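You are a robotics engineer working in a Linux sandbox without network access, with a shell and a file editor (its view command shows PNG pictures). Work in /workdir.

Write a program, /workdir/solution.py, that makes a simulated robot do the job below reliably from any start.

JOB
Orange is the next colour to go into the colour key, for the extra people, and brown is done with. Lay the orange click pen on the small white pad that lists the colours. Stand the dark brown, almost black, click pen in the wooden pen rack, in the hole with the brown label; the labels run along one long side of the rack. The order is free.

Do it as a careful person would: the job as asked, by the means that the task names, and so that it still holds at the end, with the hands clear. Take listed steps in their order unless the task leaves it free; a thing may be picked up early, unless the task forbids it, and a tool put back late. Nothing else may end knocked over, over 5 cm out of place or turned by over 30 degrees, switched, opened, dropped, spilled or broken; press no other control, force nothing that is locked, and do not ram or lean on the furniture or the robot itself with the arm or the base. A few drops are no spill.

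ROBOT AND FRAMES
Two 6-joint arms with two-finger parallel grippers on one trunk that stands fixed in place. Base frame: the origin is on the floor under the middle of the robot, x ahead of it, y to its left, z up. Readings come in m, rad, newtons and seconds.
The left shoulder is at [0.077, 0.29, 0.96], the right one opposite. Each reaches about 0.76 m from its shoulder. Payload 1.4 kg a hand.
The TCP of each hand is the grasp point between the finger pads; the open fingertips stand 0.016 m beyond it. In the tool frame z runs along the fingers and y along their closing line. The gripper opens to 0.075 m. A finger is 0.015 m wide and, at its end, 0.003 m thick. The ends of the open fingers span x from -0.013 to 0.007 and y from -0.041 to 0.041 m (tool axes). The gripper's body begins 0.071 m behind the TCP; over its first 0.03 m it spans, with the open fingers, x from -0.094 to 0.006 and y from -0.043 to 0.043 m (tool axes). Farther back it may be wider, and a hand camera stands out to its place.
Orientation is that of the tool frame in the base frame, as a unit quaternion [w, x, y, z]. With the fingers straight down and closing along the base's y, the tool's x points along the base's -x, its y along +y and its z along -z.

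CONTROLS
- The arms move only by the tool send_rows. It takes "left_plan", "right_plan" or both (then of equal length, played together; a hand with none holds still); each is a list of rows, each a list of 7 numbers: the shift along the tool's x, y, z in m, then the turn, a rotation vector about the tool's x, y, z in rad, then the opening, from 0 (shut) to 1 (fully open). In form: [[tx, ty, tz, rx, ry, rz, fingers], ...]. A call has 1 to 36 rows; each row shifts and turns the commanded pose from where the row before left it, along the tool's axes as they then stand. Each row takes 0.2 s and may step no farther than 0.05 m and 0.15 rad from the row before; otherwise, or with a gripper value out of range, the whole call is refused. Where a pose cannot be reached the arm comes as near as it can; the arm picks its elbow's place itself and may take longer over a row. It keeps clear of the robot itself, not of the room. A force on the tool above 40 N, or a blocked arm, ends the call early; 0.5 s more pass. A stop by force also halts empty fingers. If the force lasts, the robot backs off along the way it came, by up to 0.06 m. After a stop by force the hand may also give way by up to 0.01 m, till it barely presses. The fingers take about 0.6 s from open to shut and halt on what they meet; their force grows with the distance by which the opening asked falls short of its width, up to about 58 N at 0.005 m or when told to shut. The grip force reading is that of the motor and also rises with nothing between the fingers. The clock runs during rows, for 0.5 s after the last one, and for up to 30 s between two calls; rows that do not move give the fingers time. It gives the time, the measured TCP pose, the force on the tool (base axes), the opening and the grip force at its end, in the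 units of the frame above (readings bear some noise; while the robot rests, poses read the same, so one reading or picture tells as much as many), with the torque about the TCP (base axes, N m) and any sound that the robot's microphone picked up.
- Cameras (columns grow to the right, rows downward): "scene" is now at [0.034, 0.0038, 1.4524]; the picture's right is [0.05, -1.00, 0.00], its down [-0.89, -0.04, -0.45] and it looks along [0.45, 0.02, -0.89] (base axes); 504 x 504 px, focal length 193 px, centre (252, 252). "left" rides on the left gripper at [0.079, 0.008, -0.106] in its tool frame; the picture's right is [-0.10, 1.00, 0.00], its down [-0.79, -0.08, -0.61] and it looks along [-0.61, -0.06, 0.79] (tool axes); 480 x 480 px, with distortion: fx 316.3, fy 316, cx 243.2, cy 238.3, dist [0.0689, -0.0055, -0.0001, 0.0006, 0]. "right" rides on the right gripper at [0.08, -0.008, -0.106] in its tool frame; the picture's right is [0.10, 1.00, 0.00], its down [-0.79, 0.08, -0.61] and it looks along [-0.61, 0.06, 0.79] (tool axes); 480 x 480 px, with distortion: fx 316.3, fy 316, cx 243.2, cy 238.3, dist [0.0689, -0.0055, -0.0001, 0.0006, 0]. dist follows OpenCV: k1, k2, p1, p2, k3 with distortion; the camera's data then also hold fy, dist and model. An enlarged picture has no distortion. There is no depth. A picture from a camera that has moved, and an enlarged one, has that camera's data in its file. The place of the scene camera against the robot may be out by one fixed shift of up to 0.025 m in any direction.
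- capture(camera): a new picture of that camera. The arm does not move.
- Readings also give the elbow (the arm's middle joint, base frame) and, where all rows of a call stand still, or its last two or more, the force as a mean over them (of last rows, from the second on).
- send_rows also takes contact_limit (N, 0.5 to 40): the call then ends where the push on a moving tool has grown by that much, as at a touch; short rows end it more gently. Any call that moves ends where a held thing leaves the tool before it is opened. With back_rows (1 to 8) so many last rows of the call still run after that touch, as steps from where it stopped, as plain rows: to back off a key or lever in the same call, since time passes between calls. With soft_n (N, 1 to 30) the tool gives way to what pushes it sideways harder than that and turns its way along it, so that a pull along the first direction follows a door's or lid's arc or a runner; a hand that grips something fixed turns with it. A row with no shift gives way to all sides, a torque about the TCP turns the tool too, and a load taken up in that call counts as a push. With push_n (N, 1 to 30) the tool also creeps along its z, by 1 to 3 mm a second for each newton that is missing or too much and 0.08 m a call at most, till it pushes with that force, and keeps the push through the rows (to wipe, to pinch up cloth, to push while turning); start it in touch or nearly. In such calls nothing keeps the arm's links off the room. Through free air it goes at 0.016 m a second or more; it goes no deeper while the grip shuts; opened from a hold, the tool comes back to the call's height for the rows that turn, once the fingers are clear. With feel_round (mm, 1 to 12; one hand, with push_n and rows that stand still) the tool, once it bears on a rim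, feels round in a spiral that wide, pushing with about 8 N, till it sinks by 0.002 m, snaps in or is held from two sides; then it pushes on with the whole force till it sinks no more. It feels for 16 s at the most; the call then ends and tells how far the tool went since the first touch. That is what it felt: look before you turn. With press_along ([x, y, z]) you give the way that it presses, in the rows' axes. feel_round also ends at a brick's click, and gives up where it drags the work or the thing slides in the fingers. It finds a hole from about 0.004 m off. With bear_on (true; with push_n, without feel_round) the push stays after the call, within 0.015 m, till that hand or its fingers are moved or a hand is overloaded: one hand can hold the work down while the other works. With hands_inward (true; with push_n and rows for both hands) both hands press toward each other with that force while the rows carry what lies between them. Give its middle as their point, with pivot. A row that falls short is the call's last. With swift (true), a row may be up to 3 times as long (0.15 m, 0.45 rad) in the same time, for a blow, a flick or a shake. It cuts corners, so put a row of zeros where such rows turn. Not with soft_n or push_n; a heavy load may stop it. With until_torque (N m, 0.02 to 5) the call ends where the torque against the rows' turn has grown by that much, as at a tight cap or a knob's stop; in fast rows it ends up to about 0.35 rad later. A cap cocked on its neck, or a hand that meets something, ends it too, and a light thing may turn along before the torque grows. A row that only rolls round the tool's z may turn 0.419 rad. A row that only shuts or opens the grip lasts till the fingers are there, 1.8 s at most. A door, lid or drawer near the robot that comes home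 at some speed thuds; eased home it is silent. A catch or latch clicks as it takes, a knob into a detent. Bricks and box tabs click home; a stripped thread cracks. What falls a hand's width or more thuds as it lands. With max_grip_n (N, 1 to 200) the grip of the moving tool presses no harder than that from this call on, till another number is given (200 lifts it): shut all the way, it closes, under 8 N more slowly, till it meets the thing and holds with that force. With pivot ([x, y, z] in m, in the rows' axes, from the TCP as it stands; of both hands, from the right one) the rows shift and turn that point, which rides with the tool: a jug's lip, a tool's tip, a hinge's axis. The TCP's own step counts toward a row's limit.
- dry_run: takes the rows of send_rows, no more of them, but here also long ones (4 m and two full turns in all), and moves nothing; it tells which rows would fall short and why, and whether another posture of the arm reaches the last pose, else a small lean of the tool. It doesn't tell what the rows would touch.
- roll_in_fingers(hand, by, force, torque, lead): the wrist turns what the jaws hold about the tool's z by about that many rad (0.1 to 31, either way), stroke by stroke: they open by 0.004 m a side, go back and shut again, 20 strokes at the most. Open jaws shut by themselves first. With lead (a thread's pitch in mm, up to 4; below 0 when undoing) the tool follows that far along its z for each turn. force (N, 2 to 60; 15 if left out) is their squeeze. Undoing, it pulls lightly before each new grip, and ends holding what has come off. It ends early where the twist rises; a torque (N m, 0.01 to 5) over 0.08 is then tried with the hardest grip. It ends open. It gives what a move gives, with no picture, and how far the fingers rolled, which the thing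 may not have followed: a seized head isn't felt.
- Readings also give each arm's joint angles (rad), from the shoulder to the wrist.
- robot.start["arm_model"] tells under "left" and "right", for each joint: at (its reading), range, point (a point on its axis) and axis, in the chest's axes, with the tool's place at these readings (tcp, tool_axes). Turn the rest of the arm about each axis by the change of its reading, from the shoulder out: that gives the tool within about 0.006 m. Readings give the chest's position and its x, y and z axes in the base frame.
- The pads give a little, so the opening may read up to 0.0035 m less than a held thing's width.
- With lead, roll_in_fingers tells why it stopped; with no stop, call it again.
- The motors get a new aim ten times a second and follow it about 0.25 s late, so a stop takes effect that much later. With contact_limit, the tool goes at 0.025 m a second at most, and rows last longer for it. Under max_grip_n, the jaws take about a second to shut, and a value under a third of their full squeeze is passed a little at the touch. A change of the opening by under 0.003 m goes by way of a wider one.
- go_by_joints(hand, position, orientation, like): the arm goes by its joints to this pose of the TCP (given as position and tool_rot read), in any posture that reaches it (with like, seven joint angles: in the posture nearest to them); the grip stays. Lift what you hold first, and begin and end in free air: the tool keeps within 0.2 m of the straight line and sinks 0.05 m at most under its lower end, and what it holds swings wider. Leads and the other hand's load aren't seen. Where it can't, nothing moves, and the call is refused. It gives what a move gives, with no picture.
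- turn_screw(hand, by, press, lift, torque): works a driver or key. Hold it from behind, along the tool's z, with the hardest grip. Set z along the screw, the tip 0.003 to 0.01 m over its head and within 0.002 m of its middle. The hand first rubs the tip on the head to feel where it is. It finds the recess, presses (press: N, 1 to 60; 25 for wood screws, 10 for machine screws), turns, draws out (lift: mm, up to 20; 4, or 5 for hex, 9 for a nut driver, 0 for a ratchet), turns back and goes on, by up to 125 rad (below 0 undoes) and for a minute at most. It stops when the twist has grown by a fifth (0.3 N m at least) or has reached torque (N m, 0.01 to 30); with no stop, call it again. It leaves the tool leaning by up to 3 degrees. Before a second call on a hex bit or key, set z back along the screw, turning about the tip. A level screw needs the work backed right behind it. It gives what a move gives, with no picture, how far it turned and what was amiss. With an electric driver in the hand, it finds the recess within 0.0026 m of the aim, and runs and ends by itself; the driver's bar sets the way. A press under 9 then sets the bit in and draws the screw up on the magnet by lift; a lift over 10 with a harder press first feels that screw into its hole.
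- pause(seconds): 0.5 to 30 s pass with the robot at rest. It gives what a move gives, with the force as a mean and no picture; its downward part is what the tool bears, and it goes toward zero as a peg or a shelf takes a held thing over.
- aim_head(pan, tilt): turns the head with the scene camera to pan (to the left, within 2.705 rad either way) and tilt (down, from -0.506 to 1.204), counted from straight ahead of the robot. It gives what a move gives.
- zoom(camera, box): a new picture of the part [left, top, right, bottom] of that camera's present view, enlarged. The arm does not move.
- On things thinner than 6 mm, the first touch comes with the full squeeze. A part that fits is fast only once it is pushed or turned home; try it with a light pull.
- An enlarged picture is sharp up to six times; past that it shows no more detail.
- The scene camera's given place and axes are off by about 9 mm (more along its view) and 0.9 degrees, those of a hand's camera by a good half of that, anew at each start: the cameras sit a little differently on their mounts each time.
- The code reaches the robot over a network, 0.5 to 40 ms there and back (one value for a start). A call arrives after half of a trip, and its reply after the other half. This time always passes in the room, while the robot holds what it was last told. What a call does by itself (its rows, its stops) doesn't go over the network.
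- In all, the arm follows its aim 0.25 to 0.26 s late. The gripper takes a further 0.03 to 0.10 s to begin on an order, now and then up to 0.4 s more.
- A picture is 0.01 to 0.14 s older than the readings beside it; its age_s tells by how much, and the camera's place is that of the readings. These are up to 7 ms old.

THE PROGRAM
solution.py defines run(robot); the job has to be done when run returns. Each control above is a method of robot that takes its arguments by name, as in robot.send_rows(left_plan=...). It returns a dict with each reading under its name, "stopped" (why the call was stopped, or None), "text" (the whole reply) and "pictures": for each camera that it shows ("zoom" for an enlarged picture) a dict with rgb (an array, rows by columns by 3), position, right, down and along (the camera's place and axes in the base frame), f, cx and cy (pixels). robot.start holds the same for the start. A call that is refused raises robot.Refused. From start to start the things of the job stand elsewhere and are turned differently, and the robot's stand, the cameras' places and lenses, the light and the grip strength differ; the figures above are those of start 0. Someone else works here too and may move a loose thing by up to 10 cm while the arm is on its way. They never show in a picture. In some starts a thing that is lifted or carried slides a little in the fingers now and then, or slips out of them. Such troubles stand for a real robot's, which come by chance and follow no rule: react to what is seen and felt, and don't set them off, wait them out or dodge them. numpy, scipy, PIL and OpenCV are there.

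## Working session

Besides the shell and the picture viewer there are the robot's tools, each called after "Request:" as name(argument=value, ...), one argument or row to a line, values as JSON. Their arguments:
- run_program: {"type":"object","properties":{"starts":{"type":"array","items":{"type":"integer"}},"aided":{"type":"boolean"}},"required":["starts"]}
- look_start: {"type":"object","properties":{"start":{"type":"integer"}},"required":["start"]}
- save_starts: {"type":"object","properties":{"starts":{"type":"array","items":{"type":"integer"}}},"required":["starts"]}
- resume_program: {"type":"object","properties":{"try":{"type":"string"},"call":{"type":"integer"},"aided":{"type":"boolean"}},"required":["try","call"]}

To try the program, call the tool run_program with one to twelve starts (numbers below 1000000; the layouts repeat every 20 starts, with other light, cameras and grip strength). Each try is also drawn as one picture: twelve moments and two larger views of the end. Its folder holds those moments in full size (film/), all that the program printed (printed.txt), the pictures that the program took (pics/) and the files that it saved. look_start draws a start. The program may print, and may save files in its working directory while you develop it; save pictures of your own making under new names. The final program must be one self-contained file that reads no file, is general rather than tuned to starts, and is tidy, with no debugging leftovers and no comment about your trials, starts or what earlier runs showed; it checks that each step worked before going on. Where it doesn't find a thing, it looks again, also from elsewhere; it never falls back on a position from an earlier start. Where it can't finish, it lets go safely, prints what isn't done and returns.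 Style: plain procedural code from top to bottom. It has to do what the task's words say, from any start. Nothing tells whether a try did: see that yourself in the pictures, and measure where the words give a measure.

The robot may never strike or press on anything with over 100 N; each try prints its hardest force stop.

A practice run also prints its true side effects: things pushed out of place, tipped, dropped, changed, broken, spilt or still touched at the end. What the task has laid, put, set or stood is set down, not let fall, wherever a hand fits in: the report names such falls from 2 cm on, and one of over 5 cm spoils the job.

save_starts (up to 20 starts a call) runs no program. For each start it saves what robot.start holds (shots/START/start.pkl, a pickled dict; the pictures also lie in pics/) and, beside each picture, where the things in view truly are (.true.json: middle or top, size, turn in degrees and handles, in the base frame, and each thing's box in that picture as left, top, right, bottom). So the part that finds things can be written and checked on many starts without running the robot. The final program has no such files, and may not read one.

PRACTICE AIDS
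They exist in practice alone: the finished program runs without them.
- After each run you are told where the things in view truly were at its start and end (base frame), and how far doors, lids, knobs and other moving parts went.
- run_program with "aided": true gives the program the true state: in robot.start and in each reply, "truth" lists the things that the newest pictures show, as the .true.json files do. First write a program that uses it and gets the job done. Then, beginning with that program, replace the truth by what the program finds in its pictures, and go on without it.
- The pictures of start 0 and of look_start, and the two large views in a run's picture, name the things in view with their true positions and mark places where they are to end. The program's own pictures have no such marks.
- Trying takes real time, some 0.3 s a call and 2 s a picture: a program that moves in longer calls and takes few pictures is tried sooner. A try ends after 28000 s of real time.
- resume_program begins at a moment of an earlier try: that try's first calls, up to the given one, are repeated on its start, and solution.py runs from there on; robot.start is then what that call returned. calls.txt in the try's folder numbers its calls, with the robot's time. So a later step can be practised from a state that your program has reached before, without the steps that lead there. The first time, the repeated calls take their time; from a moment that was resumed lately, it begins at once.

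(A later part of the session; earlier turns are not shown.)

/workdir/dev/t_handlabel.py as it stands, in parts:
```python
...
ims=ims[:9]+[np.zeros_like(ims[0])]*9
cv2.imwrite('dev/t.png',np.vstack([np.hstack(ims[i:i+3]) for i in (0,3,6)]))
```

Request:
run_program(
  starts=[12010,13111,14212,15313,16414,17515,18616,19717,20818,21919],
)

```text
start 12010: the program ran to its end; ended at 314 s after 111 calls; force stops 0; side effects: none; picture: runs/025_start12010/film.png
truly, at the start (base frame, m): orange click pen middle [0.356, -0.014, 0.765], turned -100.0 degrees; color key pad middle [0.482, -0.103, 0.763], turned 120.0 degrees; brown click pen middle [0.308, 0.067, 0.765], turned -107.0 degrees; brown rack hole top [0.341, 0.21, 0.77], turned -45.0 degrees; pen rack middle [0.332, 0.219, 0.789], turned -45.0 degrees; brown pen clip middle [0.321, 0.11, 0.772], turned to -0.0 degrees (shut 0.0, open 9.0); brown pen button middle [0.327, 0.128, 0.765], slid to -0.0 (shut 0.0, open 0.008); orange pen clip middle [0.364, 0.03, 0.772], turned to -0.0 degrees (shut 0.0, open 9.0); orange pen button middle [0.367, 0.049, 0.765], slid to -0.0 (shut 0.0, open 0.008); red pen button middle [0.468, 0.24, 0.765], slid to -0.0 (shut 0.0, open 0.008); teal pen clip middle [0.459, 0.285, 0.769], turned to -0.0 degrees (shut 0.0, open 9.0); lime green pen button middle [0.503, 0.121, 0.765], slid to -0.0 (shut 0.0, open 0.008); green pen button middle [0.497, 0.235, 0.765], slid to 0.0035 (shut 0.0, open 0.008); blue pen button middle [0.516, 0.134, 0.765], slid to 0.0035 (shut 0.0, open 0.008); green pen clip middle [0.512, 0.242, 0.769], turned to -0.0 degrees (shut 0.0, open 9.0); blue pen clip middle [0.525, 0.12, 0.769], turned to -0.0 degrees (shut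 0.0, open 9.0)
truly, at the end (base frame, m): orange click pen middle [0.483, -0.103, 0.772], turned -150.0 degrees; color key pad middle [0.482, -0.103, 0.763], turned 120.0 degrees; brown click pen middle [0.345, 0.211, 0.837], turned -156.0 degrees; brown rack hole top [0.341, 0.21, 0.77], turned -45.0 degrees; notepad middle [0.276, 0.495, 0.763], turned -48.0 degrees; yellow pencil middle [0.194, 0.569, 0.763], turned 48.0 degrees; coaster middle [0.368, 0.382, 0.763], turned -45.0 degrees; pen rack middle [0.332, 0.219, 0.789], turned -45.0 degrees; teal pen clip middle [0.459, 0.285, 0.769], turned to -0.0 degrees (shut 0.0, open 9.0); teal pen button middle [0.451, 0.266, 0.765], slid to -0.0 (shut 0.0, open 0.008); teal click pen middle [0.494, 0.314, 0.765], turned 49.0 degrees; purple pen button middle [0.464, 0.264, 0.765], slid to -0.0 (shut 0.0, open 0.008); purple pen clip middle [0.482, 0.274, 0.769], turned to -0.0 degrees (shut 0.0, open 9.0); purple click pen middle [0.507, 0.311, 0.765], turned 48.0 degrees; red pen clip middle [0.477, 0.257, 0.771], turned to -0.0 degrees (shut 0.0, open 9.0); red click pen middle [0.507, 0.29, 0.765], turned 52.0 degrees
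truly, parts that move: brown pen clip turns from 0 (shut) to 9 (open) degrees: -0 at the start, -0 to -0 on the way, -0 at the end; brown pen button slides from 0 (shut) to 8 (open) mm: -0 at the start, -0 to -0 on the way, -0 at the end; orange pen clip turns from 0 (shut) to 9 (open) degrees: -0 at the start, -0 to -0 on the way, -0 at the end; orange pen button slides from 0 (shut) to 8 (open) mm: -0 at the start, -0 to -0 on the way, -0 at the end; red pen button slides from 0 (shut) to 8 (open) mm: -0 at the start, -0 to -0 on the way, -0 at the end; teal pen clip turns from 0 (shut) to 9 (open) degrees: -0 at the start, -0 to -0 on the way, -0 at the end; lime green pen button slides from 0 (shut) to 8 (open) mm: -0 at the start, -0 to -0 on the way, -0 at the end; green pen button slides from 0 (shut) to 8 (open) mm: 3.5 at the start, 3.5 to 3.5 on the way, 3.5 at the end

start 13111: the program ran to its end; ended at 287 s after 103 calls; force stops 0; side effects: none; picture: runs/025_start13111/film.png
truly, at the start (base frame, m): orange click pen middle [0.499, -0.102, 0.765], turned -4.0 degrees; color key pad middle [0.653, -0.224, 0.763], turned -82.0 degrees; brown click pen middle [0.316, 0.01, 0.765], turned -21.0 degrees; brown rack hole top [0.377, 0.104, 0.77], turned -45.0 degrees; pen rack middle [0.368, 0.113, 0.789], turned -45.0 degrees; brown pen clip middle [0.274, 0.026, 0.772], turned to -0.0 degrees (shut 0.0, open 9.0); brown pen button middle [0.256, 0.033, 0.765], slid to -0.0 (shut 0.0, open 0.008); orange pen button middle [0.436, -0.097, 0.765], slid to -0.0 (shut 0.0, open 0.008); orange pen clip middle [0.455, -0.099, 0.772], turned to -0.0 degrees (shut 0.0, open 9.0); coaster middle [0.403, 0.276, 0.763], turned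 -45.0 degrees; teal pen button middle [0.487, 0.16, 0.765], slid to -0.0 (shut 0.0, open 0.008); teal pen clip middle [0.495, 0.179, 0.769], turned to -0.0 degrees (shut 0.0, open 9.0); purple pen button middle [0.5, 0.158, 0.765], slid to -0.0 (shut 0.0, open 0.008); red pen button middle [0.503, 0.134, 0.765], slid to -0.0 (shut 0.0, open 0.008); red pen clip middle [0.512, 0.151, 0.771], turned to -0.0 degrees (shut 0.0, open 9.0); purple pen clip middle [0.518, 0.168, 0.769], turned to -0.0 degrees (shut 0.0, open 9.0)
truly, at the end (base frame, m): orange click pen middle [0.653, -0.222, 0.772], turned 8.0 degrees; color key pad middle [0.652, -0.224, 0.763], turned -82.0 degrees; brown click pen middle [0.382, 0.104, 0.837], turned 179.0 degrees; brown rack hole top [0.377, 0.104, 0.77], turned -45.0 degrees; yellow pencil middle [0.229, 0.462, 0.763], turned 48.0 degrees; notepad middle [0.311, 0.389, 0.763], turned -48.0 degrees; coaster middle [0.403, 0.276, 0.763], turned -45.0 degrees; pen rack middle [0.368, 0.113, 0.789], turned -45.0 degrees; left table drawer middle [0.283, 0.184, 0.67], slid to 0.0 (shut 0.0, open 0.3); teal pen clip middle [0.495, 0.179, 0.769], turned to -0.0 degrees (shut 0.0, open 9.0); teal click pen middle [0.529, 0.208, 0.765], turned 49.0 degrees
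truly, parts that move: brown pen clip turns from 0 (shut) to 9 (open) degrees: -0 at the start, -0 to 0.7 on the way, -0 at the end; brown pen button slides from 0 (shut) to 8 (open) mm: -0 at the start, -0 to -0 on the way, -0 at the end; orange pen button slides from 0 (shut) to 8 (open) mm: -0 at the start, -0 to -0 on the way, -0 at the end; orange pen clip turns from 0 (shut) to 9 (open) degrees: -0 at the start, -0 to -0 on the way, -0 at the end; teal pen button slides from 0 (shut) to 8 (open) mm: -0 at the start, -0 to -0 on the way, -0 at the end; teal pen clip turns from 0 (shut) to 9 (open) degrees: -0 at the start, -0 to -0 on the way, -0 at the end; purple pen button slides from 0 (shut) to 8 (open) mm: -0 at the start, -0 to -0 on the way, -0 at the end; red pen button slides from 0 (shut) to 8 (open) mm: -0 at the start, -0 to -0 on the way, -0 at the end

start 14212: the program ran to its end; ended at 223 s after 85 calls; force stops 0; side effects: none; picture: runs/025_start14212/film.png
truly, at the start (base frame, m): orange click pen middle [0.447, -0.189, 0.765], turned 5.0 degrees; color key pad middle [0.64, -0.355, 0.763], turned 49.0 degrees; brown click pen middle [0.352, -0.086, 0.765], turned -48.0 degrees; brown rack hole top [0.377, 0.104, 0.77], turned -45.0 degrees; brown pen button middle [0.309, -0.039, 0.765], slid to -0.0 (shut 0.0, open 0.008); brown pen clip middle [0.322, -0.053, 0.772], turned to -0.0 degrees (shut 0.0, open 9.0); pen rack middle [0.368, 0.113, 0.789], turned -45.0 degrees; orange pen button middle [0.384, -0.195, 0.765], slid to -0.0 (shut 0.0, open 0.008); orange pen clip middle [0.403, -0.193, 0.772], turned to -0.0 degrees (shut 0.0, open 9.0); lime green pen button middle [0.539, 0.015, 0.765],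 slid to -0.0 (shut 0.0, open 0.008); blue pen button middle [0.551, 0.028, 0.765], slid to 0.0035 (shut 0.0, open 0.008); green pen button middle [0.532, 0.128, 0.765], slid to 0.0035 (shut 0.0, open 0.008); blue pen clip middle [0.56, 0.013, 0.769], turned to -0.0 degrees (shut 0.0, open 9.0); coaster middle [0.403, 0.276, 0.763], turned -45.0 degrees; lime green pen clip middle [0.559, 0.01, 0.765], turned to -0.0 degrees (shut 0.0, open 9.0); red click pen middle [0.543, 0.184, 0.765], turned 52.0 degrees
truly, at the end (base frame, m): orange click pen middle [0.64, -0.356, 0.772], turned -25.0 degrees; color key pad middle [0.64, -0.355, 0.763], turned 49.0 degrees; brown click pen middle [0.381, 0.105, 0.837], turned -158.0 degrees; brown rack hole top [0.377, 0.104, 0.77], turned -45.0 degrees; yellow pencil middle [0.229, 0.462, 0.763], turned 48.0 degrees; eraser middle [0.156, 0.481, 0.766], turned 35.0 degrees; notepad middle [0.311, 0.389, 0.763], turned -48.0 degrees; coaster middle [0.403, 0.276, 0.763], turned -45.0 degrees; brown pen button middle [0.387, 0.107, 0.9], slid to -0.0 (shut 0.0, open 0.008); brown pen clip middle [0.385, 0.099, 0.882], turned to -0.0 degrees (shut 0.0, open 9.0); pen rack middle [0.368, 0.113, 0.789], turned -45.0 degrees; teal pen clip middle [0.495, 0.179, 0.769], turned to -0.0 degrees (shut 0.0, open 9.0); teal click pen middle [0.529, 0.208, 0.765], turned 49.0 degrees
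truly, parts that move: brown pen button slides from 0 (shut) to 8 (open) mm: -0 at the start, -0 to -0 on the way, -0 at the end; brown pen clip turns from 0 (shut) to 9 (open) degrees: -0 at the start, -0 to -0 on the way, -0 at the end; orange pen button slides from 0 (shut) to 8 (open) mm: -0 at the start, -0 to -0 on the way, -0 at the end; orange pen clip turns from 0 (shut) to 9 (open) degrees: -0 at the start, -0 to -0 on the way, -0 at the end; lime green pen button slides from 0 (shut) to 8 (open) mm: -0 at the start, -0 to -0 on the way, -0 at the end; blue pen button slides from 0 (shut) to 8 (open) mm: 3.5 at the start, 3.5 to 3.5 on the way, 3.5 at the end; green pen button slides from 0 (shut) to 8 (open) mm: 3.5 at the start, 3.5 to 3.5 on the way, 3.5 at the end; blue pen clip turns from 0 (shut) to 9 (open) degrees: -0 at the start, -0 to -0 on the way, -0 at the end

start 15313: the program ran to its end; ended at 258 s after 90 calls; force stops 0; side effects: none; picture: runs/025_start15313/film.png
truly, at the start (base frame, m): orange click pen middle [0.381, -0.134, 0.765], turned 124.0 degrees; color key pad middle [0.644, -0.278, 0.763], turned 108.0 degrees; brown click pen middle [0.336, -0.156, 0.765], turned -42.0 degrees; brown rack hole top [0.377, 0.104, 0.77], turned -45.0 degrees; orange pen clip middle [0.407, -0.171, 0.772], turned to -0.0 degrees (shut 0.0, open 9.0); brown pen clip middle [0.303, -0.127, 0.772], turned to -0.0 degrees (shut 0.0, open 9.0); pen rack middle [0.368, 0.113, 0.789], turned -45.0 degrees; orange pen button middle [0.417, -0.187, 0.765], slid to -0.0 (shut 0.0, open 0.008); brown pen button middle [0.289, -0.114, 0.765], slid to -0.0 (shut 0.0, open 0.008); red pen button middle [0.503, 0.134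, 0.765], slid to -0.0 (shut 0.0, open 0.008); red pen clip middle [0.512, 0.151, 0.771], turned to -0.0 degrees (shut 0.0, open 9.0); lime green pen button middle [0.539, 0.015, 0.765], slid to -0.0 (shut 0.0, open 0.008); green pen button middle [0.532, 0.128, 0.765], slid to 0.0035 (shut 0.0, open 0.008); blue pen button middle [0.551, 0.028, 0.765], slid to 0.0035 (shut 0.0, open 0.008); coaster middle [0.403, 0.276, 0.763], turned -45.0 degrees; blue pen clip middle [0.56, 0.013, 0.769], turned to -0.0 degrees (shut 0.0, open 9.0)
truly, at the end (base frame, m): orange click pen middle [0.643, -0.286, 0.772], turned 19.0 degrees; color key pad middle [0.644, -0.277, 0.763], turned 108.0 degrees; brown click pen middle [0.381, 0.105, 0.837], turned -152.0 degrees; brown rack hole top [0.377, 0.104, 0.77], turned -45.0 degrees; yellow pencil middle [0.229, 0.462, 0.763], turned 48.0 degrees; notepad middle [0.311, 0.389, 0.763], turned -48.0 degrees; coaster middle [0.403, 0.276, 0.763], turned -45.0 degrees; brown pen clip middle [0.383, 0.099, 0.882], turned to -0.0 degrees (shut 0.0, open 9.0); pen rack middle [0.368, 0.113, 0.789], turned -45.0 degrees; left table drawer middle [0.283, 0.184, 0.67], slid to 0.0 (shut 0.0, open 0.3); teal pen clip middle [0.495, 0.179, 0.769], turned to -0.0 degrees (shut 0.0, open 9.0); teal click pen middle [0.529, 0.208, 0.765], turned 49.0 degrees
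truly, parts that move: orange pen clip turns from 0 (shut) to 9 (open) degrees: -0 at the start, -0 to -0 on the way, -0 at the end; brown pen clip turns from 0 (shut) to 9 (open) degrees: -0 at the start, -0 to -0 on the way, -0 at the end; orange pen button slides from 0 (shut) to 8 (open) mm: -0 at the start, -0 to -0 on the way, -0 at the end; brown pen button slides from 0 (shut) to 8 (open) mm: -0 at the start, -0 to -0 on the way, -0 at the end; red pen button slides from 0 (shut) to 8 (open) mm: -0 at the start, -0 to -0 on the way, -0 at the end; red pen clip turns from 0 (shut) to 9 (open) degrees: -0 at the start, -0 to -0 on the way, -0 at the end; lime green pen button slides from 0 (shut) to 8 (open) mm: -0 at the start, -0 to -0 on the way, -0 at the end; green pen button slides from 0 (shut) to 8 (open) mm: 3.5 at the start, 3.5 to 3.5 on the way, 3.5 at the end
Looking again, as the orange pen is not where it was.

start 16414: the program ran to its end; ended at 321 s after 118 calls; force stops 0; side effects: none; picture: runs/025_start16414/film.png
truly, at the start (base frame, m): orange click pen middle [0.418, 0.037, 0.765], turned 139.0 degrees; color key pad middle [0.576, -0.137, 0.763], turned -81.0 degrees; brown click pen middle [0.36, -0.133, 0.765], turned -12.0 degrees; brown rack hole top [0.306, 0.175, 0.77], turned -45.0 degrees; brown pen clip middle [0.316, -0.124, 0.772], turned to -0.0 degrees (shut 0.0, open 9.0); pen rack middle [0.297, 0.184, 0.789], turned -45.0 degrees; brown pen button middle [0.298, -0.12, 0.765], slid to -0.0 (shut 0.0, open 0.008); teal pen button middle [0.416, 0.231, 0.765], slid to -0.0 (shut 0.0, open 0.008); red pen button middle [0.433, 0.204, 0.765], slid to -0.0 (shut 0.0, open 0.008); red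 pen clip middle [0.442, 0.222, 0.771], turned to -0.0 degrees (shut 0.0, open 9.0); purple pen button middle [0.429, 0.229, 0.765], slid to -0.0 (shut 0.0, open 0.008); teal pen clip middle [0.424, 0.249, 0.769], turned to -0.0 degrees (shut 0.0, open 9.0); orange pen clip middle [0.452, 0.007, 0.772], turned to -0.0 degrees (shut 0.0, open 9.0); purple pen clip middle [0.447, 0.239, 0.769], turned to -0.0 degrees (shut 0.0, open 9.0); green pen button middle [0.462, 0.199, 0.765], slid to 0.0035 (shut 0.0, open 0.008); orange pen button middle [0.466, -0.005, 0.765], slid to -0.0 (shut 0.0, open 0.008)
truly, at the end (base frame, m): orange click pen middle [0.578, -0.136, 0.772], turned 9.0 degrees; color key pad middle [0.577, -0.138, 0.763], turned -81.0 degrees; brown click pen middle [0.311, 0.174, 0.837], turned 172.0 degrees; brown rack hole top [0.306, 0.175, 0.77], turned -45.0 degrees; notepad middle [0.241, 0.46, 0.763], turned -48.0 degrees; yellow pencil middle [0.158, 0.533, 0.763], turned 48.0 degrees; coaster middle [0.332, 0.346, 0.763], turned -45.0 degrees; pen rack middle [0.297, 0.184, 0.789], turned -45.0 degrees; teal pen clip middle [0.424, 0.249, 0.769], turned to -0.0 degrees (shut 0.0, open 9.0); teal click pen middle [0.458, 0.279, 0.765], turned 49.0 degrees; teal pen button middle [0.416, 0.231, 0.765], slid to -0.0 (shut 0.0, open 0.008); purple click pen middle [0.472, 0.276, 0.765], turned 48.0 degrees; purple pen button middle [0.429, 0.229, 0.765], slid to -0.0 (shut 0.0, open 0.008); purple pen clip middle [0.447, 0.239, 0.769], turned to -0.0 degrees (shut 0.0, open 9.0); red pen clip middle [0.442, 0.222, 0.771], turned to -0.0 degrees (shut 0.0, open 9.0); red click pen middle [0.472, 0.255, 0.765], turned 52.0 degrees
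truly, parts that move: brown pen clip turns from 0 (shut) to 9 (open) degrees: -0 at the start, -0 to -0 on the way, -0 at the end; brown pen button slides from 0 (shut) to 8 (open) mm: -0 at the start, -0 to -0 on the way, -0 at the end; teal pen button slides from 0 (shut) to 8 (open) mm: -0 at the start, -0 to -0 on the way, -0 at the end; red pen button slides from 0 (shut) to 8 (open) mm: -0 at the start, -0 to -0 on the way, -0 at the end; red pen clip turns from 0 (shut) to 9 (open) degrees: -0 at the start, -0 to -0 on the way, -0 at the end; purple pen button slides from 0 (shut) to 8 (open) mm: -0 at the start, -0 to -0 on the way, -0 at the end; teal pen clip turns from 0 (shut) to 9 (open) degrees: -0 at the start, -0 to -0 on the way, -0 at the end; orange pen clip turns from 0 (shut) to 9 (open) degrees: -0 at the start, -0 to -0 on the way, -0 at the end

start 17515: the program ran to its end; ended at 299 s after 109 calls; force stops 0; side effects: none; picture: runs/025_start17515/film.png
truly, at the start (base frame, m): orange click pen middle [0.514, -0.02, 0.765], turned 136.0 degrees; color key pad middle [0.618, -0.222, 0.763], turned 98.0 degrees; brown click pen middle [0.377, -0.078, 0.765], turned -9.0 degrees; brown rack hole top [0.412, 0.139, 0.77], turned -45.0 degrees; pen rack middle [0.403, 0.148, 0.789], turned -45.0 degrees; brown pen clip middle [0.333, -0.071, 0.772], turned to -0.0 degrees (shut 0.0, open 9.0); brown pen button middle [0.314, -0.068, 0.765], slid to -0.0 (shut 0.0, open 0.008); teal pen button middle [0.522, 0.195, 0.765], slid to -0.0 (shut 0.0, open 0.008); red pen button middle [0.539, 0.169, 0.765], slid to -0.0 (shut 0.0, open 0.008); purple pen button middle [0.535, 0.193, 0.765], slid to -0.0 (shut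 0.0, open 0.008); red pen clip middle [0.548, 0.186, 0.771], turned to -0.0 degrees (shut 0.0, open 9.0); coaster middle [0.438, 0.311, 0.763], turned -45.0 degrees; green pen button middle [0.568, 0.164, 0.765], slid to 0.0035 (shut 0.0, open 0.008); lime green pen button middle [0.574, 0.05, 0.765], slid to -0.0 (shut 0.0, open 0.008); green pen clip middle [0.583, 0.172, 0.769], turned to -0.0 degrees (shut 0.0, open 9.0); orange pen button middle [0.561, -0.064, 0.765], slid to -0.0 (shut 0.0, open 0.008)
truly, at the end (base frame, m): orange click pen middle [0.62, -0.222, 0.772], turned -173.0 degrees; color key pad middle [0.618, -0.222, 0.763], turned 98.0 degrees; brown click pen middle [0.408, 0.14, 0.837], turned -30.0 degrees; brown rack hole top [0.412, 0.139, 0.77], turned -45.0 degrees; yellow pencil middle [0.264, 0.498, 0.763], turned 48.0 degrees; eraser middle [0.191, 0.516, 0.766], turned 35.0 degrees; notepad middle [0.347, 0.424, 0.763], turned -48.0 degrees; coaster middle [0.438, 0.311, 0.763], turned -45.0 degrees; brown pen button middle [0.402, 0.144, 0.9], slid to -0.0 (shut 0.0, open 0.008); pen rack middle [0.403, 0.148, 0.789], turned -45.0 degrees; teal pen clip middle [0.53, 0.214, 0.769], turned to -0.0 degrees (shut 0.0, open 9.0); teal pen button middle [0.522, 0.195, 0.765], slid to -0.0 (shut 0.0, open 0.008); teal click pen middle [0.564, 0.243, 0.765], turned 49.0 degrees
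truly, parts that move: brown pen clip turns from 0 (shut) to 9 (open) degrees: -0 at the start, -0 to -0 on the way, -0 at the end; brown pen button slides from 0 (shut) to 8 (open) mm: -0 at the start, -0 to -0 on the way, -0 at the end; teal pen button slides from 0 (shut) to 8 (open) mm: -0 at the start, -0 to -0 on the way, -0 at the end; red pen button slides from 0 (shut) to 8 (open) mm: -0 at the start, -0 to -0 on the way, -0 at the end; purple pen button slides from 0 (shut) to 8 (open) mm: -0 at the start, -0 to -0 on the way, -0 at the end; red pen clip turns from 0 (shut) to 9 (open) degrees: -0 at the start, -0 to -0 on the way, -0 at the end; green pen button slides from 0 (shut) to 8 (open) mm: 3.5 at the start, 3.5 to 3.5 on the way, 3.5 at the end; lime green pen button slides from 0 (shut) to 8 (open) mm: -0 at the start, -0 to -0 on the way, -0 at the end

start 18616: the program ran to its end; ended at 218 s after 81 calls; force stops 0; side effects: none; picture: runs/025_start18616/film.png
truly, at the start (base frame, m): orange click pen middle [0.4, -0.149, 0.765], turned 42.0 degrees; color key pad middle [0.652, -0.257, 0.763], turned -65.0 degrees; brown click pen middle [0.369, -0.004, 0.765], turned -34.0 degrees; brown rack hole top [0.342, 0.139, 0.77], turned -45.0 degrees; pen rack middle [0.332, 0.148, 0.789], turned -45.0 degrees; orange pen clip middle [0.367, -0.179, 0.772], turned to -0.0 degrees (shut 0.0, open 9.0); orange pen button middle [0.352, -0.192, 0.765], slid to -0.0 (shut 0.0, open 0.008); brown pen clip middle [0.331, 0.021, 0.772], turned to -0.0 degrees (shut 0.0, open 9.0); brown pen button middle [0.316, 0.032, 0.765], slid to -0.0 (shut 0.0, open 0.008); red pen button middle [0.468, 0.169, 0.765], slid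 to -0.0 (shut 0.0, open 0.008); red pen clip middle [0.477, 0.186, 0.771], turned to -0.0 degrees (shut 0.0, open 9.0); green pen button middle [0.497, 0.164, 0.765], slid to 0.0035 (shut 0.0, open 0.008); lime green pen button middle [0.503, 0.05, 0.765], slid to -0.0 (shut 0.0, open 0.008); blue pen button middle [0.516, 0.063, 0.765], slid to 0.0035 (shut 0.0, open 0.008); green pen clip middle [0.512, 0.172, 0.769], turned to -0.0 degrees (shut 0.0, open 9.0); blue pen clip middle [0.525, 0.049, 0.769], turned to -0.0 degrees (shut 0.0, open 9.0)
truly, at the end (base frame, m): orange click pen middle [0.653, -0.256, 0.772], turned 10.0 degrees; color key pad middle [0.652, -0.256, 0.763], turned -65.0 degrees; brown click pen middle [0.346, 0.14, 0.837], turned -156.0 degrees; brown rack hole top [0.342, 0.139, 0.77], turned -45.0 degrees; notepad middle [0.276, 0.424, 0.763], turned -48.0 degrees; yellow pencil middle [0.194, 0.498, 0.763], turned 48.0 degrees; coaster middle [0.368, 0.311, 0.763], turned -45.0 degrees; brown pen button middle [0.353, 0.143, 0.9], slid to -0.0 (shut 0.0, open 0.008); brown pen clip middle [0.35, 0.135, 0.882], turned to -0.0 degrees (shut 0.0, open 9.0); pen rack middle [0.332, 0.148, 0.789], turned -45.0 degrees; teal pen clip middle [0.459, 0.214, 0.769], turned to -0.0 degrees (shut 0.0, open 9.0); teal click pen middle [0.494, 0.243, 0.765], turned 49.0 degrees; teal pen button middle [0.451, 0.195, 0.765], slid to -0.0 (shut 0.0, open 0.008); purple click pen middle [0.508, 0.241, 0.765], turned 48.0 degrees; purple pen button middle [0.465, 0.193, 0.765], slid to -0.0 (shut 0.0, open 0.008); purple pen clip middle [0.482, 0.203, 0.769], turned to -0.0 degrees (shut 0.0, open 9.0)
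truly, parts that move: orange pen clip turns from 0 (shut) to 9 (open) degrees: -0 at the start, -0 to -0 on the way, -0 at the end; orange pen button slides from 0 (shut) to 8 (open) mm: -0 at the start, -0 to -0 on the way, -0 at the end; brown pen clip turns from 0 (shut) to 9 (open) degrees: -0 at the start, -0 to -0 on the way, -0 at the end; brown pen button slides from 0 (shut) to 8 (open) mm: -0 at the start, -0 to -0 on the way, -0 at the end; red pen button slides from 0 (shut) to 8 (open) mm: -0 at the start, -0 to -0 on the way, -0 at the end; red pen clip turns from 0 (shut) to 9 (open) degrees: -0 at the start, -0 to -0 on the way, -0 at the end; green pen button slides from 0 (shut) to 8 (open) mm: 3.5 at the start, 3.5 to 3.5 on the way, 3.5 at the end; lime green pen button slides from 0 (shut) to 8 (open) mm: -0 at the start, -0 to -0 on the way, -0 at the end

start 19717: the program ran to its end; ended at 292 s after 108 calls; force stops 0; side effects: none; picture: runs/025_start19717/film.png
truly, at the start (base frame, m): orange click pen middle [0.507, -0.117, 0.765], turned 58.0 degrees; color key pad middle [0.605, -0.228, 0.763], turned -52.0 degrees; brown click pen middle [0.377, -0.128, 0.765], turned -120.0 degrees; brown rack hole top [0.342, 0.139, 0.77], turned -45.0 degrees; pen rack middle [0.332, 0.148, 0.789], turned -45.0 degrees; brown pen clip middle [0.399, -0.09, 0.772], turned to -0.0 degrees (shut 0.0, open 9.0); orange pen button middle [0.473, -0.171, 0.765], slid to -0.0 (shut 0.0, open 0.008); red pen button middle [0.468, 0.169, 0.765], slid to -0.0 (shut 0.0, open 0.008); orange pen clip middle [0.483, -0.155, 0.772], turned to -0.0 degrees (shut 0.0, open 9.0); brown pen button middle [0.409, -0.073, 0.765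], slid to -0.0 (shut 0.0, open 0.008); teal pen clip middle [0.459, 0.214, 0.769], turned to -0.0 degrees (shut 0.0, open 9.0); lime green pen button middle [0.503, 0.05, 0.765], slid to -0.0 (shut 0.0, open 0.008); green pen button middle [0.497, 0.164, 0.765], slid to 0.0035 (shut 0.0, open 0.008); blue pen button middle [0.516, 0.063, 0.765], slid to 0.0035 (shut 0.0, open 0.008); green pen clip middle [0.512, 0.172, 0.769], turned to -0.0 degrees (shut 0.0, open 9.0); blue pen clip middle [0.525, 0.049, 0.769], turned to -0.0 degrees (shut 0.0, open 9.0)
truly, at the end (base frame, m): orange click pen middle [0.603, -0.229, 0.772], turned 22.0 degrees; color key pad middle [0.605, -0.228, 0.763], turned -52.0 degrees; brown click pen middle [0.346, 0.139, 0.837], turned 174.0 degrees; brown rack hole top [0.342, 0.139, 0.77], turned -45.0 degrees; notepad middle [0.276, 0.424, 0.763], turned -48.0 degrees; yellow pencil middle [0.194, 0.498, 0.763], turned 48.0 degrees; coaster middle [0.368, 0.311, 0.763], turned -45.0 degrees; pen rack middle [0.332, 0.148, 0.789], turned -45.0 degrees; teal pen clip middle [0.459, 0.214, 0.769], turned to -0.0 degrees (shut 0.0, open 9.0); teal click pen middle [0.494, 0.243, 0.765], turned 49.0 degrees; teal pen button middle [0.451, 0.195, 0.765], slid to -0.0 (shut 0.0, open 0.008); purple click pen middle [0.508, 0.241, 0.765], turned 48.0 degrees; purple pen button middle [0.465, 0.193, 0.765], slid to -0.0 (shut 0.0, open 0.008); purple pen clip middle [0.482, 0.203, 0.769], turned to -0.0 degrees (shut 0.0, open 9.0); red pen clip middle [0.477, 0.186, 0.771], turned to -0.0 degrees (shut 0.0, open 9.0); red click pen middle [0.507, 0.219, 0.765], turned 52.0 degrees
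truly, parts that move: brown pen clip turns from 0 (shut) to 9 (open) degrees: -0 at the start, -0 to -0 on the way, -0 at the end; orange pen button slides from 0 (shut) to 8 (open) mm: -0 at the start, -0 to -0 on the way, -0 at the end; red pen button slides from 0 (shut) to 8 (open) mm: -0 at the start, -0 to -0 on the way, -0 at the end; orange pen clip turns from 0 (shut) to 9 (open) degrees: -0 at the start, -0 to -0 on the way, -0 at the end; brown pen button slides from 0 (shut) to 8 (open) mm: -0 at the start, -0 to -0 on the way, -0 at the end; teal pen clip turns from 0 (shut) to 9 (open) degrees: -0 at the start, -0 to -0 on the way, -0 at the end; lime green pen button slides from 0 (shut) to 8 (open) mm: -0 at the start, -0 to -0 on the way, -0 at the end; green pen button slides from 0 (shut) to 8 (open) mm: 3.5 at the start, 3.5 to 3.5 on the way, 3.5 at the end

start 20818: the program ran to its end; ended at 306 s after 111 calls; force stops 0; side effects: none; picture: runs/025_start20818/film.png
truly, at the start (base frame, m): orange click pen middle [0.413, -0.078, 0.765], turned 0.0 degrees; color key pad middle [0.612, -0.165, 0.763], turned -80.0 degrees; brown click pen middle [0.497, 0.04, 0.765], turned -9.0 degrees; brown rack hole top [0.377, 0.175, 0.77], turned -45.0 degrees; pen rack middle [0.368, 0.184, 0.789], turned -45.0 degrees; brown pen button middle [0.434, 0.049, 0.765], slid to -0.0 (shut 0.0, open 0.008); orange pen clip middle [0.369, -0.078, 0.772], turned to -0.0 degrees (shut 0.0, open 9.0); brown pen clip middle [0.453, 0.047, 0.772], turned to -0.0 degrees (shut 0.0, open 9.0); orange pen button middle [0.349, -0.078, 0.765], slid to -0.0 (shut 0.0, open 0.008); red pen button middle [0.503, 0.204, 0.765], slid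 to -0.0 (shut 0.0, open 0.008); purple pen button middle [0.5, 0.229, 0.765], slid to -0.0 (shut 0.0, open 0.008); red pen clip middle [0.512, 0.222, 0.771], turned to -0.0 degrees (shut 0.0, open 9.0); coaster middle [0.403, 0.346, 0.763], turned -45.0 degrees; green pen button middle [0.532, 0.199, 0.765], slid to 0.0035 (shut 0.0, open 0.008); lime green pen button middle [0.539, 0.085, 0.765], slid to -0.0 (shut 0.0, open 0.008); green pen clip middle [0.547, 0.207, 0.769], turned to -0.0 degrees (shut 0.0, open 9.0)
truly, at the end (base frame, m): orange click pen middle [0.612, -0.164, 0.772], turned 10.0 degrees; color key pad middle [0.612, -0.165, 0.763], turned -80.0 degrees; brown click pen middle [0.381, 0.174, 0.837], turned 162.0 degrees; brown rack hole top [0.377, 0.175, 0.77], turned -45.0 degrees; notepad middle [0.311, 0.46, 0.763], turned -48.0 degrees; yellow pencil middle [0.229, 0.533, 0.763], turned 48.0 degrees; eraser middle [0.156, 0.552, 0.766], turned 35.0 degrees; coaster middle [0.403, 0.346, 0.763], turned -45.0 degrees; brown pen button middle [0.389, 0.172, 0.9], slid to -0.0 (shut 0.0, open 0.008); brown pen clip middle [0.386, 0.165, 0.881], turned to -0.0 degrees (shut 0.0, open 9.0); pen rack middle [0.368, 0.184, 0.789], turned -45.0 degrees; teal pen clip middle [0.495, 0.249, 0.769], turned to -0.0 degrees (shut 0.0, open 9.0); teal pen button middle [0.487, 0.231, 0.765], slid to -0.0 (shut 0.0, open 0.008); teal click pen middle [0.529, 0.279, 0.765], turned 49.0 degrees; purple pen button middle [0.5, 0.229, 0.765], slid to -0.0 (shut 0.0, open 0.008); purple pen clip middle [0.518, 0.239, 0.769], turned to -0.0 degrees (shut 0.0, open 9.0)
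truly, parts that move: brown pen button slides from 0 (shut) to 8 (open) mm: -0 at the start, -0 to -0 on the way, -0 at the end; orange pen clip turns from 0 (shut) to 9 (open) degrees: -0 at the start, -0 to -0 on the way, -0 at the end; brown pen clip turns from 0 (shut) to 9 (open) degrees: -0 at the start, -0 to -0 on the way, -0 at the end; orange pen button slides from 0 (shut) to 8 (open) mm: -0 at the start, -0 to -0 on the way, -0 at the end; red pen button slides from 0 (shut) to 8 (open) mm: -0 at the start, -0 to -0 on the way, -0 at the end; purple pen button slides from 0 (shut) to 8 (open) mm: -0 at the start, -0 to -0 on the way, -0 at the end; red pen clip turns from 0 (shut) to 9 (open) degrees: -0 at the start, -0 to -0 on the way, -0 at the end; green pen button slides from 0 (shut) to 8 (open) mm: 3.5 at the start, 3.5 to 3.5 on the way, 3.5 at the end

start 21919: the program ran to its end; ended at 298 s after 106 calls; force stops 0; side effects: none; picture: runs/025_start21919/film.png
truly, at the start (base frame, m): orange click pen middle [0.398, -0.038, 0.765], turned 63.0 degrees; color key pad middle [0.516, -0.123, 0.763], turned 57.0 degrees; brown click pen middle [0.303, -0.092, 0.765], turned -51.0 degrees; brown rack hole top [0.342, 0.139, 0.77], turned -45.0 degrees; pen rack middle [0.332, 0.148, 0.789], turned -45.0 degrees; orange pen button middle [0.369, -0.095, 0.765], slid to -0.0 (shut 0.0, open 0.008); orange pen clip middle [0.378, -0.078, 0.772], turned to -0.0 degrees (shut 0.0, open 9.0); brown pen clip middle [0.275, -0.057, 0.772], turned to -0.0 degrees (shut 0.0, open 9.0); brown pen button middle [0.263, -0.042, 0.765], slid to -0.0 (shut 0.0, open 0.008); red pen button middle [0.468, 0.169, 0.765], slid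 to -0.0 (shut 0.0, open 0.008); teal pen clip middle [0.459, 0.214, 0.769], turned to -0.0 degrees (shut 0.0, open 9.0); lime green pen button middle [0.503, 0.05, 0.765], slid to -0.0 (shut 0.0, open 0.008); green pen button middle [0.497, 0.164, 0.765], slid to 0.0035 (shut 0.0, open 0.008); blue pen button middle [0.516, 0.063, 0.765], slid to 0.0035 (shut 0.0, open 0.008); blue pen clip middle [0.525, 0.049, 0.769], turned to -0.0 degrees (shut 0.0, open 9.0); green pen clip middle [0.512, 0.172, 0.769], turned to -0.0 degrees (shut 0.0, open 9.0)
truly, at the end (base frame, m): orange click pen middle [0.515, -0.125, 0.772], turned -33.0 degrees; color key pad middle [0.516, -0.124, 0.763], turned 57.0 degrees; brown click pen middle [0.345, 0.14, 0.837], turned -161.0 degrees; brown rack hole top [0.342, 0.139, 0.77], turned -45.0 degrees; notepad middle [0.276, 0.424, 0.763], turned -48.0 degrees; yellow pencil middle [0.194, 0.498, 0.763], turned 48.0 degrees; coaster middle [0.368, 0.311, 0.763], turned -45.0 degrees; brown pen button middle [0.35, 0.142, 0.901], slid to -0.0 (shut 0.0, open 0.008); pen rack middle [0.332, 0.148, 0.789], turned -45.0 degrees; teal pen clip middle [0.459, 0.214, 0.769], turned to -0.0 degrees (shut 0.0, open 9.0); teal click pen middle [0.494, 0.243, 0.765], turned 49.0 degrees; teal pen button middle [0.451, 0.195, 0.765], slid to -0.0 (shut 0.0, open 0.008); purple click pen middle [0.508, 0.241, 0.765], turned 48.0 degrees; purple pen button middle [0.465, 0.193, 0.765], slid to -0.0 (shut 0.0, open 0.008); purple pen clip middle [0.482, 0.203, 0.769], turned to -0.0 degrees (shut 0.0, open 9.0); red pen clip middle [0.477, 0.186, 0.771], turned to -0.0 degrees (shut 0.0, open 9.0)
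truly, parts that move: orange pen button slides from 0 (shut) to 8 (open) mm: -0 at the start, -0 to -0 on the way, -0 at the end; orange pen clip turns from 0 (shut) to 9 (open) degrees: -0 at the start, -0 to -0 on the way, -0 at the end; brown pen clip turns from 0 (shut) to 9 (open) degrees: -0 at the start, -0 to -0 on the way, -0 at the end; brown pen button slides from 0 (shut) to 8 (open) mm: -0 at the start, -0 to -0 on the way, -0 at the end; red pen button slides from 0 (shut) to 8 (open) mm: -0 at the start, -0 to -0 on the way, -0 at the end; teal pen clip turns from 0 (shut) to 9 (open) degrees: -0 at the start, -0 to -0 on the way, -0 at the end; lime green pen button slides from 0 (shut) to 8 (open) mm: -0 at the start, -0 to -0 on the way, -0 at the end; green pen button slides from 0 (shut) to 8 (open) mm: 3.5 at the start, 3.5 to 3.5 on the way, 3.5 at the end
```

```bash
cd /workdir; awk '{printf "%s:%s:%s ", $1,$2,substr($4,1,6)}' runs/025_start15313/calls.txt | cut -c1-1100; echo; ls runs/025_start15313/pics | grep png | tr '\n' ' '; python3 - <<'E'
import cv2,numpy as np,glob
ims=[]
for d in sorted(glob.glob('runs/025_*')):
    t=[cv2.imread(f) for f in sorted(glob.glob(d+'/pics/*_zoom.png'))[-6:]]
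    im=np.vstack([np.hstack(t[j:j+3]) for j in(0,3)]);h,w=im.shape[:2]
    im=cv2.resize(im[int(h*.2):int(h*.8),int(w*.22):int(w*.8)],(600,414),interpolation=cv2.INTER_AREA)
    cv2.putText(im,d[14:],(5,20),0,0.6,(0,255,255),2);ims.append(im)
ims+=[0*ims[0]]*2
cv2.imwrite('dev/t2.png',np.vstack([np.hstack(ims[i:i+3]) for i in range(0,12,3)]))
fs=sorted(glob.glob('runs/025_start15313/pics/*_right.png'))[3:9];print(fs)
ims=[cv2.imread(f) for f in fs]
for im,f in zip(ims,fs):cv2.putText(im,f[-13:],(5,20),0,0.6,(0,255,255),2)
cv2.imwrite('dev/t.png',np.vstack([np.hstack(ims[i:i+3]) for i in (0,3)]))
E
```

```text
1:0.8:go_by_ 2:1.5:go_by_ 3:2.8:aim_he 4:2.8:captur 5:6.1:send_r 6:12.2:send_r 7:12.3:zoom 8:12.3:zoom 9:12.3:zoom 10:12.4:zoom 11:12.4:zoom 12:12.4:zoom 13:21.0:zoom 14:55.3:send_r 15:55.3:captur 16:57.5:send_r 17:57.5:captur 18:58.1:captur 19:64.6:send_r 20:66.2:send_r 21:66.2:captur 22:68.1:send_r 23:68.1:captur 24:68.7:captur 25:72.8:send_r 26:80.6:send_r 27:80.7:captur 28:87.3:send_r 29:87.3:zoom 30:87.3:zoom 31:87.3:zoom 32:87.4:zoom 33:87.4:zoom 34:87.4:zoom 35:123.4:send_r 36:123.4:captur 37:129.3:send_r 38:132.1:send_r 39:134.8:send_r 40:134.8:captur 41:141.4:send_r 42:142.9:send_r 43:144.0:send_r 44:148.0:send_r 45:148.0:captur 46:152.7:send_r 47:152.8:captur 48:156.1:send_r 49:157.0:send_r 50:158.8:send_r 51:163.5:send_r 52:163.5:zoom 53:163.6:zoom 54:163.6:zoom 55:163.6:zoom 56:163.6:zoom 57:163.7:zoom 58:198.0:send_r 59:198.0:captur 60:206.4:send_r 61:206.5:captur 62:211.3:send_r 63:214.0:send_r 64:214.0:captur 65:219.7:send_r 66:221.2:send_r 67:222.4:send_r 68:222.4:zoom 69:227.9:send_r 70:227.9:zoom 71:228.0:zoom 72:232.3:send_r 73:235.1:send_r 74:235.1:zoom 75:235.2:z

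000_left.png 000_right.png 000_scene.png 004_scene.png 008_zoom.png 009_zoom.png 010_zoom.png 011_zoom.png 012_zoom.png 013_zoom.png 014_zoom.png 018_right.png 020_right.png 021_right.png 025_left.png 027_left.png 028_left.png 033_right.png 036_zoom.png 037_zoom.png 038_zoom.png 039_zoom.png 040_zoom.png 041_zoom.png 044_right.png 049_right.png 055_right.png 058_right.png 064_zoom.png 065_zoom.png 066_zoom.png 067_zoom.png 068_zoom.png 069_zoom.png 072_left.png 074_right.png 078_right.png 083_zoom.png 085_zoom.png 086_zoom.png 090_zoom.png 091_zoom.png 093_zoom.png 094_zoom.png 102_zoom.png 103_zoom.png 104_zoom.png 105_zoom.png 106_zoom.png 107_zoom.png ['runs/025_start15313/pics/021_right.png', 'runs/025_start15313/pics/033_right.png', 'runs/025_start15313/pics/044_right.png', 'runs/025_start15313/pics/049_right.png', 'runs/025_start15313/pics/055_right.png', 'runs/025_start15313/pics/058_right.png']
```

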